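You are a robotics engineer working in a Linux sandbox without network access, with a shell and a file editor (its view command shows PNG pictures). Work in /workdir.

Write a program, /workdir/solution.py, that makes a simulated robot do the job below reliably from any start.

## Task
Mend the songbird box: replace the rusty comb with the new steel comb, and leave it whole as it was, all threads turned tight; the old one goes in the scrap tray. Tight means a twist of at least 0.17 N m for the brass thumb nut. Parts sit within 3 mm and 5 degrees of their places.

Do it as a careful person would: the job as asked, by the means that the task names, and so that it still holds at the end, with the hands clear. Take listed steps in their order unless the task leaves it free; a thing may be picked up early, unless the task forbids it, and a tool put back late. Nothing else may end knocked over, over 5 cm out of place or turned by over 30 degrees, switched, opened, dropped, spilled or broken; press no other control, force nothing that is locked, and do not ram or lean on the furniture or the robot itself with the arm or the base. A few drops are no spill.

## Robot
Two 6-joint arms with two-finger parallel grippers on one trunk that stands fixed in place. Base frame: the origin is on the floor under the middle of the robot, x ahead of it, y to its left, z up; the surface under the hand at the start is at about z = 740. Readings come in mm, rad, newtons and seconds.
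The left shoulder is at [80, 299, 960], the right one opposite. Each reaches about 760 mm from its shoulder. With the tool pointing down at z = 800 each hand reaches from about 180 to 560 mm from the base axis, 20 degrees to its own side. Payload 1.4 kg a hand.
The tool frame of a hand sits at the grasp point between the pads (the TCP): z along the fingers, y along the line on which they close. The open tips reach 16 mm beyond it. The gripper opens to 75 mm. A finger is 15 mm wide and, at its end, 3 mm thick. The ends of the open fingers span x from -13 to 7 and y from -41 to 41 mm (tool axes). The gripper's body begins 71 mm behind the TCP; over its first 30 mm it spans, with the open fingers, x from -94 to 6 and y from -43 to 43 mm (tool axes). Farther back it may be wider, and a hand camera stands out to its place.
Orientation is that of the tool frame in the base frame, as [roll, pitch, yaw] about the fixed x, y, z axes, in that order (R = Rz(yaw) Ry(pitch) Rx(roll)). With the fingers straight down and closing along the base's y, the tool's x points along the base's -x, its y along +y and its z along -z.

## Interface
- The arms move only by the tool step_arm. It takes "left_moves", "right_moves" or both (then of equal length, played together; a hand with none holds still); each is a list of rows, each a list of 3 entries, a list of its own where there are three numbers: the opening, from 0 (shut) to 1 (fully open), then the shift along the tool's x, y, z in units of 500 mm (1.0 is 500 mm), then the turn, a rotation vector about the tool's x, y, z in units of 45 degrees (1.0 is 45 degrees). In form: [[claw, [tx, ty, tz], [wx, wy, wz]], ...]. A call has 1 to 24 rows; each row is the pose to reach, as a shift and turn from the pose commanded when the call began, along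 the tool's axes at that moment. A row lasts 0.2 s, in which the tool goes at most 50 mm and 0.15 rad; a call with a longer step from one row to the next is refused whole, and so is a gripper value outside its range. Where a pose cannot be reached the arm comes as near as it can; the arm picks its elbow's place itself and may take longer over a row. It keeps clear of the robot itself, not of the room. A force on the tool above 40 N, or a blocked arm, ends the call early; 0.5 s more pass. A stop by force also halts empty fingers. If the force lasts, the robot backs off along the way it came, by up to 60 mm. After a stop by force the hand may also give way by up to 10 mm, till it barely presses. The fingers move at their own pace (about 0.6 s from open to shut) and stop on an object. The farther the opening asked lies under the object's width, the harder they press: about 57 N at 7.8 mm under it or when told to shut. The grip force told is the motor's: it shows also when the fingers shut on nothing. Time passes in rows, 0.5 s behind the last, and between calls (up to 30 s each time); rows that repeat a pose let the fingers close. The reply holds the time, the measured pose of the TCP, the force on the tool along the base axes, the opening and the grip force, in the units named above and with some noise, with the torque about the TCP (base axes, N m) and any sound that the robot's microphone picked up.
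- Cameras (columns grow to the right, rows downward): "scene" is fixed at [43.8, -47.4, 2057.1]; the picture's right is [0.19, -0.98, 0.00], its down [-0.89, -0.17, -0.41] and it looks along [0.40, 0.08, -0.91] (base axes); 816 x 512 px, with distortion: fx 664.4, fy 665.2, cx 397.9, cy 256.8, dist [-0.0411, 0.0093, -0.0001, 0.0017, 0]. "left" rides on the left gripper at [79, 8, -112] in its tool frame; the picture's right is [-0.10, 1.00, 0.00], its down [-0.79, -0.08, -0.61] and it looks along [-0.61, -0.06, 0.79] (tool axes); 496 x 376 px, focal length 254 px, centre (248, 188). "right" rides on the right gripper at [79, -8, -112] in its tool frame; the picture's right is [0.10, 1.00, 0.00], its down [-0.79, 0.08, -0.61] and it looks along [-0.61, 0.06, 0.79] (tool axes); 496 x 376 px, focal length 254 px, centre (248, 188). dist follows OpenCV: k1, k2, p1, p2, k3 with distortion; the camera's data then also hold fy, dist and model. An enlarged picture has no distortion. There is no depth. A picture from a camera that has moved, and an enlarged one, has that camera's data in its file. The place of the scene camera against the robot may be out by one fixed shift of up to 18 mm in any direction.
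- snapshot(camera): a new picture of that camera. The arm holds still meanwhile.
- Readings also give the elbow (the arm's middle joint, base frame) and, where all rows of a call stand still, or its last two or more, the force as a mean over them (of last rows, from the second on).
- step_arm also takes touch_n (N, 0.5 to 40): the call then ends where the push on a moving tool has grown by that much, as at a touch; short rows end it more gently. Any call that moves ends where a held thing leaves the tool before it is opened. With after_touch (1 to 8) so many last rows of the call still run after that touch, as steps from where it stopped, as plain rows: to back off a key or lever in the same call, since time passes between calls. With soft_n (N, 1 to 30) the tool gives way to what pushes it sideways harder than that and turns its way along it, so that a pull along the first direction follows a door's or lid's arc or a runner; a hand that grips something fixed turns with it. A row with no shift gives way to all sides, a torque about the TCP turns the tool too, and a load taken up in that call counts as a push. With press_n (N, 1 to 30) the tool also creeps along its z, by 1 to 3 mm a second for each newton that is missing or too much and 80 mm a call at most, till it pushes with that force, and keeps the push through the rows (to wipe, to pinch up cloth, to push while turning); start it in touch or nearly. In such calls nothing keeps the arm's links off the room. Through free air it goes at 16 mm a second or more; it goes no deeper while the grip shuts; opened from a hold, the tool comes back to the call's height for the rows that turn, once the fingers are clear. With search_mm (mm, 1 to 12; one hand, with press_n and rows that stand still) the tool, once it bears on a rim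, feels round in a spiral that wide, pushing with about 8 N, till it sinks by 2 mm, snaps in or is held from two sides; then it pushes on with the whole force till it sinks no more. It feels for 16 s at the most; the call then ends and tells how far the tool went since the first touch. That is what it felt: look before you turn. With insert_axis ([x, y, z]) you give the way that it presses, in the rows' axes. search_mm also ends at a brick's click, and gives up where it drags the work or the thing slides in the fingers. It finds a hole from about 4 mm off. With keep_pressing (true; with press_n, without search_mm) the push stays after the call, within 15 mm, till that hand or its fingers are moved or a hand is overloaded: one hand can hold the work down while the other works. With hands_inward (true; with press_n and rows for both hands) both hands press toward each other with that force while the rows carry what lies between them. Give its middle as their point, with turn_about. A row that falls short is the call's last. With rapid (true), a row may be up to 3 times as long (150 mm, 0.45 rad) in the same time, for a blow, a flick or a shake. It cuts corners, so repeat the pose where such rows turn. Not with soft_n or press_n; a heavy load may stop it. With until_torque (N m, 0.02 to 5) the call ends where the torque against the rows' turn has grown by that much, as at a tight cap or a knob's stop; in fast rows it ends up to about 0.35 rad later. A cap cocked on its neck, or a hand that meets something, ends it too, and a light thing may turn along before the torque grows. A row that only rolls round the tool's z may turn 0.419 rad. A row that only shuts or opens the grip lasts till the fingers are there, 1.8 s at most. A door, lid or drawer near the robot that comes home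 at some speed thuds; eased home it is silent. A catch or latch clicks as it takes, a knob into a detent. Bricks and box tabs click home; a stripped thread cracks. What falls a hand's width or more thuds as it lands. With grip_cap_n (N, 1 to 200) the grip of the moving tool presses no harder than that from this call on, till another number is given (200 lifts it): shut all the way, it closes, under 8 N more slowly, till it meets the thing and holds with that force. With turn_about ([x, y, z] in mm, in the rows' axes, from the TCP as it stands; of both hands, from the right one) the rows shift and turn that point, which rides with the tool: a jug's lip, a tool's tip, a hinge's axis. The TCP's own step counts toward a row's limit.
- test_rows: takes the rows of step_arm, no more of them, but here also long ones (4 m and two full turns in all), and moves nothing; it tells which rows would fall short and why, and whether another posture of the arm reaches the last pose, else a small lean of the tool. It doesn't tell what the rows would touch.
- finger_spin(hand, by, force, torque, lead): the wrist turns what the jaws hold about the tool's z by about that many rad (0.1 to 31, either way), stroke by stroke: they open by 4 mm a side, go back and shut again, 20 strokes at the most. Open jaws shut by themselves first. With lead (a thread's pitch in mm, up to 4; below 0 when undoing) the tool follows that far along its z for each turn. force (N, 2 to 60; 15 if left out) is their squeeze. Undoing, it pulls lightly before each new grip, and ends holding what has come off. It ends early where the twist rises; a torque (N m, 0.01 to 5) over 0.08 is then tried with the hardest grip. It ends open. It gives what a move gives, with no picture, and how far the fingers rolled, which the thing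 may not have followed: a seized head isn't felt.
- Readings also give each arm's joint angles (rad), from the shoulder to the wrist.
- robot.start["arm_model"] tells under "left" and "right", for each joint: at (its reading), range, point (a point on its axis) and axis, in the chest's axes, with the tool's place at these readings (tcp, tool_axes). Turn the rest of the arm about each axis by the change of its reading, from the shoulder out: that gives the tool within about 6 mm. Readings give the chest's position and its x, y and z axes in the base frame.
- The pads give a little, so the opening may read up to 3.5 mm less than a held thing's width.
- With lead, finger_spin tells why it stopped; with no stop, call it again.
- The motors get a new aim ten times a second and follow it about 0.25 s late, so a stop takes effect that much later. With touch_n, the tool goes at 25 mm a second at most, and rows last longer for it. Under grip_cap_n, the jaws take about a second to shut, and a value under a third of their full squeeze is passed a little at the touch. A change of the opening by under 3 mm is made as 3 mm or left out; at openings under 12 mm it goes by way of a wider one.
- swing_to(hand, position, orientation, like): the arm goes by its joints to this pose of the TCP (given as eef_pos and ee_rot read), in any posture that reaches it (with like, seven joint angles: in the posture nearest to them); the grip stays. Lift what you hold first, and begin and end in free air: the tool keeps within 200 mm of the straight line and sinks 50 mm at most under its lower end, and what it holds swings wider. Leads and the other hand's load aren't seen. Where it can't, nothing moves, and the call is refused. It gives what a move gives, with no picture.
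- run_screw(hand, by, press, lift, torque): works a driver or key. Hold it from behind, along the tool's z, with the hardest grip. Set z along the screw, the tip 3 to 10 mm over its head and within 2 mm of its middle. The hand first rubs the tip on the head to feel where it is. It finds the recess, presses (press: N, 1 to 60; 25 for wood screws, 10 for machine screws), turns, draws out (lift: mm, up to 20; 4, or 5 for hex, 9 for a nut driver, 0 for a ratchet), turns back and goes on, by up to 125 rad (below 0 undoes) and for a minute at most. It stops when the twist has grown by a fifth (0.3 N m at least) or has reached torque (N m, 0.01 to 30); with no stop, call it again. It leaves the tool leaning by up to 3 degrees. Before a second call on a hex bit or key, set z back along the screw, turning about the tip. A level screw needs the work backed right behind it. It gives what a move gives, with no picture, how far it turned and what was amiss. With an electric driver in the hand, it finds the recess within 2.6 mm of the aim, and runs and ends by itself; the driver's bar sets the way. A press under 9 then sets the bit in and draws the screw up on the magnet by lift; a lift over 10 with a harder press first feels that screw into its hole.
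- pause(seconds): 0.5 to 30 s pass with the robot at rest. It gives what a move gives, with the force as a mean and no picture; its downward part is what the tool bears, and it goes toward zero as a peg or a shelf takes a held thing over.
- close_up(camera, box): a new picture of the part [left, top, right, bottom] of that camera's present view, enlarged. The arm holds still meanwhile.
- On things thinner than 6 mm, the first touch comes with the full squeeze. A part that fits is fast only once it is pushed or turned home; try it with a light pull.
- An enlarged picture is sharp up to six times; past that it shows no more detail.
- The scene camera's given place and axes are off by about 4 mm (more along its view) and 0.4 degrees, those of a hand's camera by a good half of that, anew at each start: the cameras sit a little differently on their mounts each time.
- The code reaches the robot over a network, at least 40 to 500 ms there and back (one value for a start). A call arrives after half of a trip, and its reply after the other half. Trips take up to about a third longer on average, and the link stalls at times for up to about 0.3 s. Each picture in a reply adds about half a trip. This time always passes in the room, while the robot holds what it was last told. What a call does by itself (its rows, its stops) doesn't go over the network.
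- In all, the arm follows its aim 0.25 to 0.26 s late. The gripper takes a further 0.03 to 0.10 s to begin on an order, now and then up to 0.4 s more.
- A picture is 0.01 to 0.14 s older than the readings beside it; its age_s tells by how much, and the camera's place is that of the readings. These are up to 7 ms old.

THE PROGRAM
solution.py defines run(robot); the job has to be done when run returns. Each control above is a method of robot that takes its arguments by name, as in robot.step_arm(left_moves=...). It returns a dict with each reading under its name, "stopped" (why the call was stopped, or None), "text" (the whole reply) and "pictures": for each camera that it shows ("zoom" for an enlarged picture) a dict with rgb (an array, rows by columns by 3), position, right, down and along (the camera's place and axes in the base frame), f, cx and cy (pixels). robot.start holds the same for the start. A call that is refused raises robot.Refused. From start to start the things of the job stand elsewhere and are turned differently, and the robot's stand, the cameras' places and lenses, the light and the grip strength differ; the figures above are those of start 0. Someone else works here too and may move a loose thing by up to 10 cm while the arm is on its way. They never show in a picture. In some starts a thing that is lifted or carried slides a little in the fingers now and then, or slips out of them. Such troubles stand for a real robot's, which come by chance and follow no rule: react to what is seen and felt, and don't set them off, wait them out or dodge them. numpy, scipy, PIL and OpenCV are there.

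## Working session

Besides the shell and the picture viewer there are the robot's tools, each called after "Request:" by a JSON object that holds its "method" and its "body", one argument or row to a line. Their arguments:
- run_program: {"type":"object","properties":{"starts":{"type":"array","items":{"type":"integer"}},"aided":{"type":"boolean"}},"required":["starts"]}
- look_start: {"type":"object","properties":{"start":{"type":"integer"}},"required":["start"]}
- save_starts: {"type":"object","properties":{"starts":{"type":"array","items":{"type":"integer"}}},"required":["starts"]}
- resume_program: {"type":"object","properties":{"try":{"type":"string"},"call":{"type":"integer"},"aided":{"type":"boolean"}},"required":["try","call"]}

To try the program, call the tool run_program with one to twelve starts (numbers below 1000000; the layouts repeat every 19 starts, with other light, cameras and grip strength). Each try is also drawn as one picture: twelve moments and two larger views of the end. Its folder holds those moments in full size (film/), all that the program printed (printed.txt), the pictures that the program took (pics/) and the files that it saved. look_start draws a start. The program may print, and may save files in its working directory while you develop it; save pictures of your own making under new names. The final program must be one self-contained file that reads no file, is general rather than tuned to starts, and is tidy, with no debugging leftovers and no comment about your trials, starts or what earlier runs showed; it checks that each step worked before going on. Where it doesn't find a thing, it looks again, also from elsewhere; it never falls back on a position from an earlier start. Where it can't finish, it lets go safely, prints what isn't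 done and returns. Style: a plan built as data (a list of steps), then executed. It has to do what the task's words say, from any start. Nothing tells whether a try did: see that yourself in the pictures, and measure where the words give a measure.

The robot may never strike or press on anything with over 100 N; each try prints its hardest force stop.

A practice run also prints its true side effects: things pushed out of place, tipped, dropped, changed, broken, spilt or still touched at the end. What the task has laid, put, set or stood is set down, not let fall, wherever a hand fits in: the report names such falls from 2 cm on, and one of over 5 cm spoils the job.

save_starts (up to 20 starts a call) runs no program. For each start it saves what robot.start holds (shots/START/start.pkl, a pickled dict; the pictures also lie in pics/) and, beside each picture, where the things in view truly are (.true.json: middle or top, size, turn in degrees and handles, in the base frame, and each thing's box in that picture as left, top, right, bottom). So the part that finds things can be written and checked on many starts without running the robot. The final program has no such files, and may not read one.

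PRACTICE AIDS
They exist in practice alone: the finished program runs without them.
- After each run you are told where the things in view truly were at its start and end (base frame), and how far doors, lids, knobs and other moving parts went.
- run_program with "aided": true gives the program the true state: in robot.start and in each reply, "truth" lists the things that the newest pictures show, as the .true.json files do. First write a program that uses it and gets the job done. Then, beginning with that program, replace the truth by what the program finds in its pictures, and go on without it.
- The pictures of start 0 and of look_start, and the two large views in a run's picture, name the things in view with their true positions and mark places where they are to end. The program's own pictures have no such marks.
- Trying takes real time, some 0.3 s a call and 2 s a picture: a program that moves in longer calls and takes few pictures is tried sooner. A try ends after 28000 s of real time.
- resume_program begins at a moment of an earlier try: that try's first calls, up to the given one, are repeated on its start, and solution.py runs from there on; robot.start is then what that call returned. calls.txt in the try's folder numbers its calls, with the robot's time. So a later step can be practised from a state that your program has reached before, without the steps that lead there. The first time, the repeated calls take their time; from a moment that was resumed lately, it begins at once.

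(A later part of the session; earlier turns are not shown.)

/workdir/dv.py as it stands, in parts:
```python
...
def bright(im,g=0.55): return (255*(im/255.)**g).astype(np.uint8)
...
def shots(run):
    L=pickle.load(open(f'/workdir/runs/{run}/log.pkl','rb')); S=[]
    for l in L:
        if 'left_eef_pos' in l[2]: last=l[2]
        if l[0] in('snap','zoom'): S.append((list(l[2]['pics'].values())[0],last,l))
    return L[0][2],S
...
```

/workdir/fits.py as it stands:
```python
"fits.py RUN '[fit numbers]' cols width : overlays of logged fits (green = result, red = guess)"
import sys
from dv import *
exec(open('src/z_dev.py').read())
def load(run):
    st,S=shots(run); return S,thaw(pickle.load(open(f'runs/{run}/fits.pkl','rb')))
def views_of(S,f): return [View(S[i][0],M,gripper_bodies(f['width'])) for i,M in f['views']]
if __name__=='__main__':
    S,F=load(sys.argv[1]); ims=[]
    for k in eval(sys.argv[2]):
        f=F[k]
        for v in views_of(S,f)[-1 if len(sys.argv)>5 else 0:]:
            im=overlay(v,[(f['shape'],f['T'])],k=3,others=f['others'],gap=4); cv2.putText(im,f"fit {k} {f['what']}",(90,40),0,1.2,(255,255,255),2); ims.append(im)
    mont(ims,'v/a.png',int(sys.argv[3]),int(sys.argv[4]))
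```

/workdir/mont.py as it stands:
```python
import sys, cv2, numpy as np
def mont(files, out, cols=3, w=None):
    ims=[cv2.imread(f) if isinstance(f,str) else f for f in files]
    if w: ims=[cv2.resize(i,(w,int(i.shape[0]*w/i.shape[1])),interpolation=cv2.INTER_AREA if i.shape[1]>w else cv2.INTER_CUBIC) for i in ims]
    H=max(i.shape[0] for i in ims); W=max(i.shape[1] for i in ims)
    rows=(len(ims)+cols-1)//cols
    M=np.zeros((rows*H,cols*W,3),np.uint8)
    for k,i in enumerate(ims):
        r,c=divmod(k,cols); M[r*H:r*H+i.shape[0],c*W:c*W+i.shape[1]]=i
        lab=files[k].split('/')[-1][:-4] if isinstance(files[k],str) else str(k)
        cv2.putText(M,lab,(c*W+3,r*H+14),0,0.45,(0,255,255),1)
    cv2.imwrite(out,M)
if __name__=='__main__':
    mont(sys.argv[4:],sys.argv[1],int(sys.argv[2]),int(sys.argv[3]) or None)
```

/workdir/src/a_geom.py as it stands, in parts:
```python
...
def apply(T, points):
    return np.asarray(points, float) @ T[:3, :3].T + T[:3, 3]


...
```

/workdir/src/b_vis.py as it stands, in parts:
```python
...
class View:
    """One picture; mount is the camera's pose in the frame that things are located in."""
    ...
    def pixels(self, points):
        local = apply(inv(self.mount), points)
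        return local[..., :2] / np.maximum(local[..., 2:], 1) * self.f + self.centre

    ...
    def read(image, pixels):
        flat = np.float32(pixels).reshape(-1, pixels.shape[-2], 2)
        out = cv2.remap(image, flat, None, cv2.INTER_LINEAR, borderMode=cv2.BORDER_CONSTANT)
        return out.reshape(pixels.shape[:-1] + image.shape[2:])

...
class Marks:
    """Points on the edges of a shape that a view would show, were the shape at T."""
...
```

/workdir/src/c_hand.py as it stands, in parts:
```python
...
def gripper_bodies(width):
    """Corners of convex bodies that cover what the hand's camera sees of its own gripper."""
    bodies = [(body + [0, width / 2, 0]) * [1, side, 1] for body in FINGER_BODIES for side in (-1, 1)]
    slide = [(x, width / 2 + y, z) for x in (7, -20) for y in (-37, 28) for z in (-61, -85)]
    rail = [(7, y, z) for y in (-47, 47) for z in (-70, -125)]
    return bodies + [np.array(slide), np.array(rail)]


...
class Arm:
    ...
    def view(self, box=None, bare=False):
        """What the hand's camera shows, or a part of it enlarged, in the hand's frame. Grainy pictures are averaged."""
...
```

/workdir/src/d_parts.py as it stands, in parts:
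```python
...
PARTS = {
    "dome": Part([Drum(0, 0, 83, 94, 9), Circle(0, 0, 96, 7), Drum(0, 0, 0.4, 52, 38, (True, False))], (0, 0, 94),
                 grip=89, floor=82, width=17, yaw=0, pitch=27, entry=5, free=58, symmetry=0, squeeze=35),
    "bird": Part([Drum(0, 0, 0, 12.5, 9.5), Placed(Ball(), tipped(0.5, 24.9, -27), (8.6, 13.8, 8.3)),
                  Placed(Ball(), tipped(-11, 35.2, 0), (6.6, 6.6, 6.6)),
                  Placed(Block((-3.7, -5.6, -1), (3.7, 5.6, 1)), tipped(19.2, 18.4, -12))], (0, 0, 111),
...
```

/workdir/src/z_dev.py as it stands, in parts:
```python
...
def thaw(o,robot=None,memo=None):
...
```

View /workdir/v/a.png

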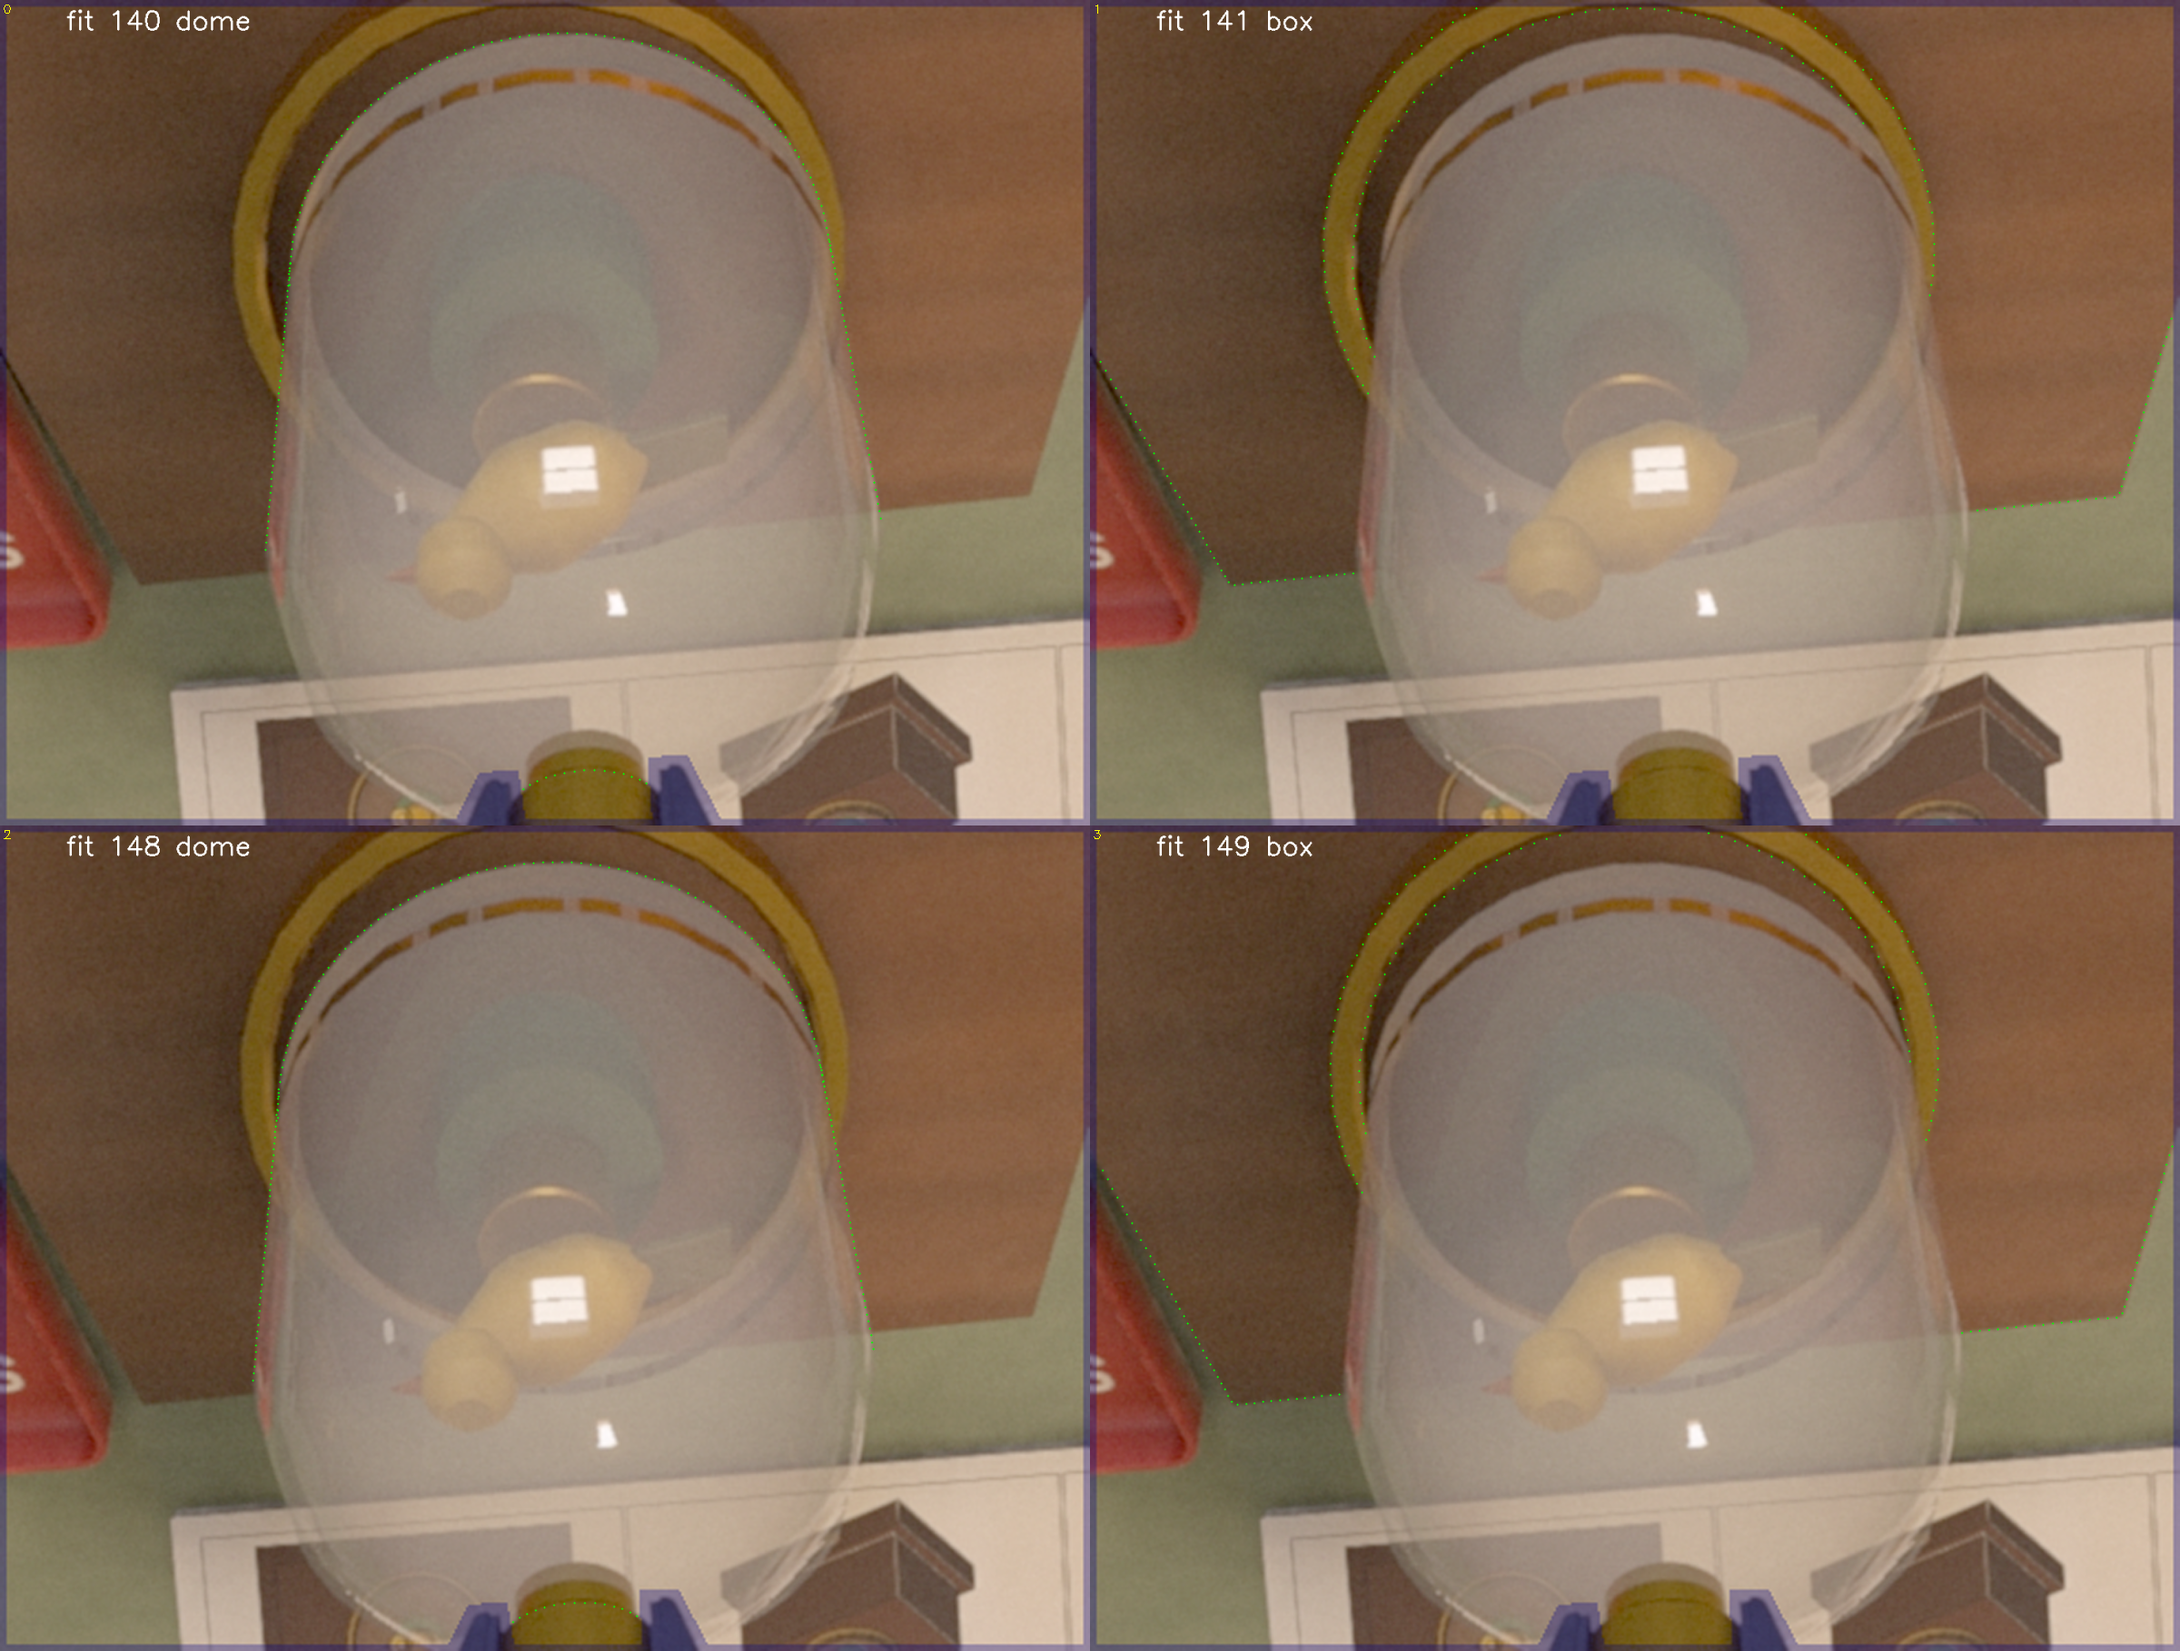

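```bash
cd /workdir && cat > t16.py <<'EOF'
"spirals (13-row calls) per fitting step"
import sys,glob,re
for d in sorted(sum((glob.glob(f'runs/{r}_start*') for r in sys.argv[1:]),[])):
    L=open(d+'/dbg.txt').read().split('\n'); step=0; c={}
    for i,l in enumerate(L):
        if l.startswith('== step'): step=int(re.match(r'\d+',l.split()[2])[0])
        if l.startswith('    height'):
            c.setdefault(step,0)
            if ' 13r ' in L[i-1]: c[step]+=1
    print(d[5:],' '.join(f'{n}:{c.get(k,"-")}' for k,n in zip(range(11,18),'comb bar far near cover bird dome'.split())))
EOF
python t16.py 024 025 026; sed -n '/== step 9 /,/== step 10 /p;/== step 12 /,/== step 12r601/p' runs/026_start129/dbg.txt | grep -v grain | cut -c1-150 | grep -v "^#.* 2r " | head -120
```

```text
024_start106 comb:- bar:- far:- near:- cover:- bird:- dome:-
024_start107 comb:0 bar:0 far:0 near:0 cover:0 bird:0 dome:0
024_start108 comb:0 bar:0 far:0 near:0 cover:0 bird:3 dome:0
024_start109 comb:- bar:- far:- near:- cover:- bird:- dome:-
024_start110 comb:0 bar:0 far:0 near:0 cover:0 bird:0 dome:4
024_start111 comb:- bar:- far:- near:- cover:- bird:- dome:-
024_start112 comb:- bar:- far:- near:- cover:- bird:- dome:-
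024_start113 comb:0 bar:0 far:0 near:0 cover:0 bird:1 dome:4
025_start114 comb:- bar:- far:- near:- cover:- bird:- dome:-
025_start115 comb:- bar:- far:- near:- cover:- bird:- dome:-
025_start116 comb:0 bar:0 far:0 near:0 cover:0 bird:0 dome:0
025_start117 comb:- bar:- far:- near:- cover:- bird:- dome:-
025_start118 comb:0 bar:1 far:0 near:0 cover:0 bird:2 dome:4
025_start119 comb:- bar:- far:- near:- cover:- bird:- dome:-
025_start120 comb:0 bar:2 far:0 near:- cover:- bird:- dome:-
025_start121 comb:0 bar:0 far:0 near:0 cover:0 bird:2 dome:0
025_start122 comb:0 bar:8 far:4 near:0 cover:0 bird:0 dome:12
025_start123 comb:0 bar:0 far:0 near:0 cover:1 bird:0 dome:0
025_start124 comb:0 bar:0 far:0 near:0 cover:0 bird:1 dome:16
025_start125 comb:0 bar:0 far:0 near:0 cover:1 bird:0 dome:0
026_start126 comb:0 bar:0 far:0 near:0 cover:0 bird:3 dome:4
026_start127 comb:0 bar:0 far:0 near:0 cover:0 bird:0 dome:4
026_start128 comb:0 bar:0 far:0 near:0 cover:0 bird:3 dome:-
026_start129 comb:0 bar:36 far:0 near:0 cover:0 bird:0 dome:0
026_start130 comb:0 bar:0 far:0 near:0 cover:0 bird:3 dome:0
026_start131 comb:0 bar:0 far:0 near:0 cover:0 bird:1 dome:0
026_start132 comb:0 bar:0 far:0 near:0 cover:0 bird:0 dome:0
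026_start133 comb:0 bar:0 far:0 near:0 cover:0 bird:3 dome:4
026_start134 comb:0 bar:1 far:0 near:0 cover:0 bird:1 dome:20
026_start135 comb:0 bar:0 far:0 near:0 cover:0 bird:0 dome:0
026_start136 comb:0 bar:0 far:0 near:0 cover:4 bird:1 dome:16
026_start137 comb:0 bar:0 far:0 near:- cover:- bird:- dome:-
== step 9 at call 350 real 1086s cpu 47s: take the bar off
#351 19r  t=471 p=[529.3, 245.4, 857.2] F=[1.5, 0.0, 0.5] Tz=-0.02 w=28.1 
  sight box fit51 pic[188, 190] share=0.51 n=2230 d=[-0.16  0.07 -0.03  0.05  0.11  0.05]
#356 5r  t=474 p=[527.9, 245.4, 823.8] F=[4.5, -0.7, 0.5] Tz=-0.06 w=28.1 
  sight box fit52 pic[192, 194] share=0.55 n=1989 d=[-0.29  0.   -0.37  0.02  0.06  0.01]
#361 4r  t=477 p=[528.1, 246.0, 814.9] F=[-0.6, 1.3, -0.7] Tz=0.02 w=28.1 
  sight box fit53 pic[196, 198] share=0.55 n=1964 d=[-0.12  0.65 -0.48  0.02  0.07 -0.05]
#367 3r  t=480 p=[526.5, 246.8, 810.2] F=[0.5, -0.0, 0.3] Tz=0.0 w=15.3 
#368 6r  t=482 p=[525.3, 246.1, 814.5] F=[2.1, 0.2, -2.2] Tz=0.01 w=15.3 
#369 4r  t=483 p=[525.3, 246.1, 823.0] F=[1.3, 0.1, -3.1] Tz=0.02 w=15.3 
#370 3r  t=485 p=[523.1, 246.8, 837.1] F=[0.6, 0.0, -2.4] Tz=-0.03 w=15.3 
  inspect bar fit54 pic[200] share=0.82 n=144 d=[-4.87  0.89  5.16  0.78  3.1  -0.07]
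  tray_spot -> (632,22,744,-12|0) hand -12 0.0s
  tray_spot -> (632,22,744,-12|0) hand -12 0.0s
  parking -> (295,0,740,-52|0) hand -52 0.2s
#373 21r  t=490 p=[285.8, 4.1, 775.4] F=[0.8, -0.9, -0.9] Tz=-0.01 w=15.3 
  inspect bar fit55 pic[202] share=0.87 n=112 d=[10.99 -1.64 -6.25 -1.11 -0.42 -0.26]
#377 6r  t=493 p=[282.3, 12.3, 757.1] F=[-1.6, 2.1, 5.6] Tz=0.03 w=15.3 
  lower [] -> 0.2602713207352281
#378 3r  t=494 p=[282.0, 12.0, 757.4] F=[0.7, 1.3, 0.8] Tz=-0.01 w=15.3 
#379 3r  t=496 p=[282.1, 12.0, 757.5] F=[-0.5, 1.1, 0.4] Tz=-0.03 w=26.2 
#380 4r  t=497 p=[281.1, 12.3, 772.7] F=[1.3, 0.2, -0.7] Tz=0.0 w=26.2 
  sight bar fit56 pic[204] share=0.69 n=202 d=[ 0.69  0.22  0.23 -0.   -0.01 -0.05]
== step 10 at call 382 real 1145s cpu 52s: put the rusty comb in the scrap tray
== step 12 at call 487 real 1332s cpu 61s: put the bar on
#488 20r  t=611 p=[285.5, 3.1, 799.6] F=[3.0, -3.6, -0.5] Tz=-0.04 w=28.4 
  sight bar fit80 pic[254] share=0.77 n=234 d=[-2.22  1.07  0.46  0.02 -0.01  0.18]
#491 5r  t=613 p=[286.1, 5.3, 769.4] F=[0.4, 0.0, 0.9] Tz=0.03 w=28.4 
  sight bar fit81 pic[256] share=0.64 n=250 d=[ 0.82  1.04  0.07 -0.06  0.03  0.08]
#494 4r  t=614 p=[286.4, 4.5, 759.4] F=[0.3, 0.5, 0.3] Tz=0.0 w=28.4 
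  sight bar fit82 pic[258] share=0.63 n=252 d=[ 0.24  0.02  0.05 -0.01 -0.    0.04]
#499 3r  t=618 p=[287.0, 6.8, 757.6] F=[-1.1, 0.8, 1.0] Tz=0.0 w=15.3 
#500 6r  t=620 p=[284.0, 7.6, 765.5] F=[0.9, -0.5, -2.1] Tz=0.0 w=15.3 
#501 3r  t=621 p=[284.5, 7.1, 778.4] F=[4.2, -3.4, -3.7] Tz=-0.02 w=15.3 
  inspect bar fit83 pic[260] share=0.82 n=129 d=[ 1.37 -0.63 -1.68 -0.4   1.57 -0.66]
#504 20r  t=626 p=[523.3, 246.2, 846.5] F=[1.2, -0.3, 0.2] Tz=0.02 w=15.3 
  inspect bar fit84 pic[262, 264] share=0.74 n=192 d=[-1.15  0.14  0.22 -0.01 -0.11  0.08]
  sight box fit85 pic[262, 264] share=0.52 n=1573 d=[-0.38  0.02  0.07  0.07  0.07  0.14]
#509 3r  t=629 p=[524.9, 246.2, 836.2] F=[0.1, -0.2, 0.2] Tz=0.0 w=15.3 
  inspect bar fit86 pic[266, 268] share=0.79 n=181 d=[ 0.86 -0.   -0.04 -0.    0.46  0.03]
  sight box fit87 pic[266, 268] share=0.53 n=1546 d=[-0.1   0.2  -0.17 -0.02 -0.03  0.02]
#518 9r  t=636 p=[524.3, 247.6, 829.8] F=[-3.3, 0.8, 1.4] Tz=-0.01 w=15.3 
    height 17.7
#519 3r  t=638 p=[524.3, 247.5, 829.7] F=[0.9, -0.3, 3.3] Tz=-0.02 w=15.3 
    height 17.6
#520 13r  t=641 p=[524.2, 246.9, 829.6] F=[1.1, -1.6, 3.6] Tz=0.02 w=15.3 
    height 17.5
#521 13r  t=644 p=[524.4, 246.4, 829.7] F=[2.1, 1.3, 2.3] Tz=0.0 w=15.3 
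    height 17.6
#522 13r  t=647 p=[525.1, 246.2, 829.9] F=[1.6, -0.2, 4.0] Tz=0.0 w=15.3 
    height 18.0
#523 13r  t=650 p=[526.4, 246.4, 829.8] F=[2.4, 0.4, 3.5] Tz=-0.03 w=15.3 
    height 17.8
#524 3r  t=651 p=[521.8, 247.4, 830.7] F=[-7.8, 0.3, -0.8] Tz=0.02 w=15.3 
  inspect bar fit88 pic[270, 272] share=0.79 n=183 d=[-0.99  0.01  0.19 -0.01 -0.17  0.15]
  sight box fit89 pic[270, 272] share=0.53 n=1503 d=[ 0.21  0.62 -0.25 -0.02  0.06  0.1 ]
#533 8r  t=659 p=[526.2, 246.5, 829.8] F=[-0.8, 0.2, 2.1] Tz=0.0 w=15.3 
    height 18.2
#534 3r  t=660 p=[526.2, 246.6, 829.7] F=[0.7, -0.5, 3.3] Tz=0.01 w=15.3 
    height 18.1
#535 13r  t=663 p=[526.2, 246.5, 829.8] F=[1.1, 0.1, 3.2] Tz=-0.02 w=15.3 
    height 18.2
#536 13r  t=666 p=[526.6, 247.4, 829.8] F=[1.4, -0.9, 3.3] Tz=-0.07 w=15.3 
    height 18.1
#537 13r  t=670 p=[526.8, 247.3, 829.7] F=[-0.9, -0.1, 2.2] Tz=-0.02 w=15.3 
    height 18.0
#538 13r  t=673 p=[527.8, 246.4, 829.9] F=[0.7, -0.4, 3.3] Tz=-0.03 w=15.3 
    height 18.3
#539 3r  t=674 p=[523.7, 247.1, 832.2] F=[-2.5, 0.2, -1.9] Tz=-0.02 w=15.3 
  inspect bar fit90 pic[274, 276] share=0.77 n=182 d=[ 0.05 -0.04 -0.03 -0.01  0.04  0.08]
  sight box fit91 pic[274, 276] share=0.55 n=1503 d=[-0.2  -0.83  0.18 -0.09 -0.03 -0.01]
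#545 8r  t=679 p=[525.7, 246.3, 829.7] F=[0.9, 0.2, 3.1] Tz=0.0 w=15.3 
    height 17.9
#546 3r  t=680 p=[525.7, 246.6, 829.7] F=[1.7, 0.1, 4.1] Tz=-0.02 w=15.3 
    height 17.9
#547 13r  t=683 p=[525.7, 246.2, 829.7] F=[1.3, -0.4, 3.1] Tz=-0.04 w=15.3 
    height 17.9
#548 13r  t=686 p=[526.0, 246.7, 829.6] F=[0.2, 0.2, 2.9] Tz=0.01 w=15.3 
    height 17.7
#549 13r  t=690 p=[526.5, 246.2, 829.7] F=[1.7, -0.7, 3.1] Tz=-0.03 w=15.3 
    height 17.9
#550 13r  t=693 p=[527.2, 245.7, 829.8] F=[1.9, 0.4, 3.3] Tz=0.0 w=15.3 
    height 18.1
!! TROUBLE put the bar on the bar does not go on
== step 12r550 at call 550 real 1487s cpu 67s: recover
#551 7r  t=695 p=[524.6, 244.5, 857.4] F=[0.8, -0.3, -1.7] Tz=-0.03 w=15.3 
#552 4r  t=696 p=[524.9, 245.4, 847.3] F=[-0.3, 1.1, 0.2] Tz=-0.03 w=15.3 
  inspect bar fit92 pic[278, 280] share=0.77 n=192 d=[ 0.02  0.04  0.01 -0.01  0.22 -0.01]
  sight box fit93 pic[278, 280] share=0.53 n=1596 d=[ 0.12  0.25 -0.16  0.05 -0.07  0.11]
#557 3r  t=699 p=[525.1, 246.3, 836.1] F=[5.8, -1.0, -0.8] Tz=-0.02 w=15.3 
  inspect bar fit94 pic[282, 284] share=0.84 n=184 d=[-0.14 -0.01  0.18 -0.01  0.08  0.02]
  sight box fit95 pic[282, 284] share=0.52 n=1553 d=[ 0.51  0.87  0.61  0.08 -0.07  0.1 ]
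#566 8r  t=707 p=[526.1, 248.0, 829.8] F=[2.2, 0.3, 3.5] Tz=0.0 w=15.3 
    height 17.8
#567 3r  t=708 p=[526.1, 247.8, 829.7] F=[2.4, -0.0, 4.8] Tz=-0.01 w=15.3 
    height 17.7
#568 13r  t=711 p=[526.2, 247.6, 829.7] F=[1.9, -0.4, 3.4] Tz=-0.01 w=15.3 
    height 17.7
#569 13r  t=714 p=[526.4, 247.8, 829.7] F=[1.3, 0.6, 3.3] Tz=-0.02 w=15.3 
    height 17.7
#570 13r  t=718 p=[526.7, 247.0, 829.7] F=[2.2, 0.3, 3.2] Tz=-0.03 w=15.3 
    height 17.8
#571 13r  t=721 p=[527.9, 246.5, 829.7] F=[-2.9, -0.4, 1.0] Tz=-0.03 w=15.3 
    height 17.8
#572 3r  t=722 p=[523.2, 247.0, 832.9] F=[-1.5, -0.1, -0.8] Tz=-0.04 w=15.3 
  inspect bar fit96 pic[286, 288] share=0.79 n=182 d=[ 0.14 -0.03 -0.13  0.    0.19  0.04]
  sight box fit97 pic[286, 288] share=0.54 n=1504 d=[-0.23 -0.34 -0.13 -0.06  0.02  0.05]
#581 8r  t=730 p=[525.3, 246.8, 829.7] F=[1.6, -0.0, 3.2] Tz=0.03 w=15.3 
    height 17.9
#582 3r  t=731 p=[525.3, 246.4, 829.7] F=[2.7, -0.5, 3.9] Tz=-0.01 w=15.3 
    height 17.9
#583 13r  t=734 p=[525.4, 246.3, 829.6] F=[2.0, -0.4, 2.7] Tz=-0.04 w=15.3 
    height 17.7
#584 13r  t=737 p=[525.5, 246.5, 829.5] F=[0.8, -0.3, 4.2] Tz=-0.07 w=15.3 
    height 17.6
#585 13r  t=740 p=[526.3, 246.4, 829.5] F=[2.5, -0.6, 3.5] Tz=-0.03 w=15.3 
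    height 17.6
#586 13r  t=744 p=[526.7, 246.4, 829.6] F=[0.5, -0.2, 1.9] Tz=-0.04 w=15.3 
    height 17.8
#587 3r  t=745 p=[522.3, 246.9, 831.7] F=[-1.9, 0.2, -1.1] Tz=-0.04 w=15.3 
```

```bash
cd /workdir && python fits.py 026_start129 "[54,55,56,82,86,87]" 3 850 last
```

```text
(no output)
```

View /workdir/v/a.png

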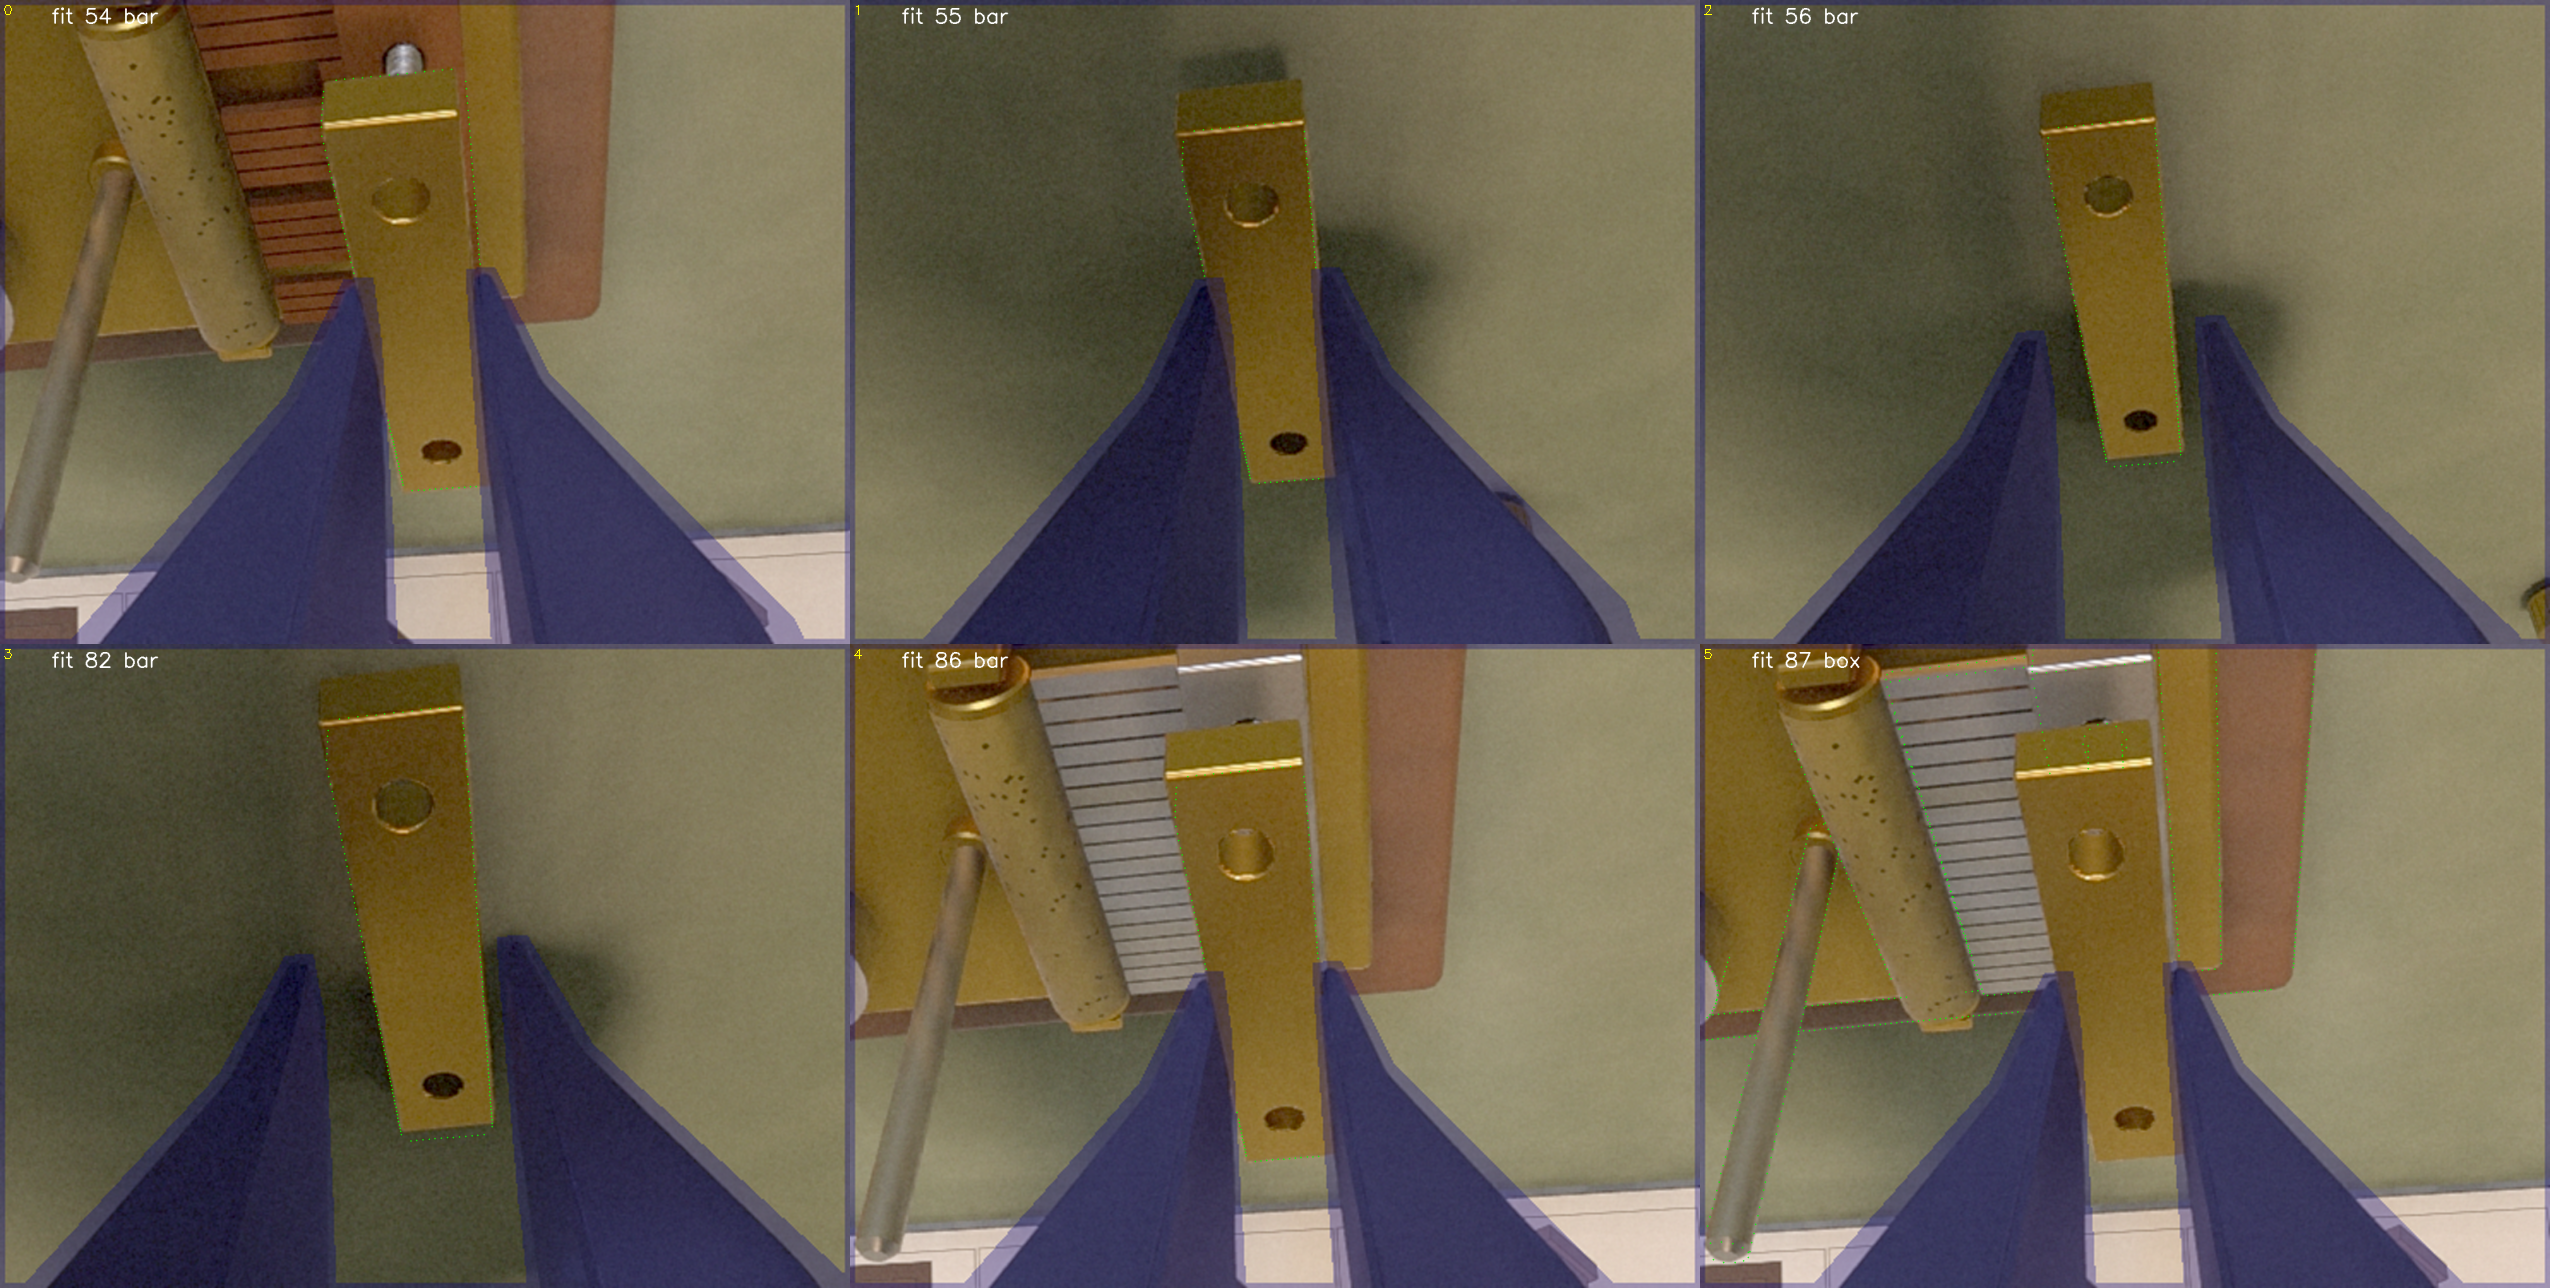

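```bash
cd /workdir
cat > t17.py <<'EOF'
"collect logged fits of all parts with their pictures -> /tmp/parts.pkl (small)"
from dv import *
exec(open('src/z_dev.py').read())
out=[]
for n in (126,127,129,130,132,133,135,136):
    run=f'026_start{n}'; st,S=shots(run); F=thaw(pickle.load(open(f'runs/{run}/fits.pkl','rb')))
    for k,f in enumerate(F):
        if f['what'] in PARTS:
            i,M=f['views'][-1]
            out.append(dict(run=n,k=k,what=f['what'],pic=S[i][0],M=M,width=f['width'],T=f['T'],guess=f['guess'],prior=f['prior'],hand=f['hand'],held=abs(f['width']-PARTS[f['what']].width)<3))
    del S
pickle.dump(out,open('parts.pkl','wb')); print(len(out))
EOF
python t17.py; ls -la parts.pkl
cat > t18.py <<'EOF'
from dv import *
D=pickle.load(open('parts.pkl','rb'))
def big(view,shape,T,k=3,gap=5):
    im=cv2.resize(bright(view.rgb[:,:,::-1]),None,fx=k,fy=k,interpolation=cv2.INTER_CUBIC)
    m=Marks(view,shape,T,[],gap); px=view.pixels(apply(T,m.points))
    for u in px: cv2.circle(im,tuple(np.round((u+0.5)*k-0.5).astype(int)),2,(0,255,0),-1)
    lo,hi=(px.min(0)-25)*k,(px.max(0)+25)*k; c=(lo+hi)/2; h=max(hi-lo)/2
    pad=cv2.copyMakeBorder(im,2000,2000,2000,2000,0); x,y=(c+2000).astype(int); h=int(h)
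    return cv2.resize(pad[y-h:y+h,x-h:x+h],(700,700),interpolation=cv2.INTER_AREA)
def V(d): return View(d['pic'],d['M'],gripper_bodies(d['width']))
if __name__=='__main__':
    import sys
    ims=[]
    for what in sys.argv[1].split(','):
        sel=[d for d in D if d['what']==what and d['run'] in(130,136)]
        for d in [sel[i] for i in np.linspace(0,len(sel)-1,4).astype(int)]: ims.append(big(V(d),PARTS[what].shape,d['T']))
    mont(ims,'v/a.png',4,620)
EOF
python t18.py "near nut,steel comb,bird"
```

```text
591
-rw-r--r-- 1 agent agent 331361160 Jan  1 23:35 parts.pkl
```

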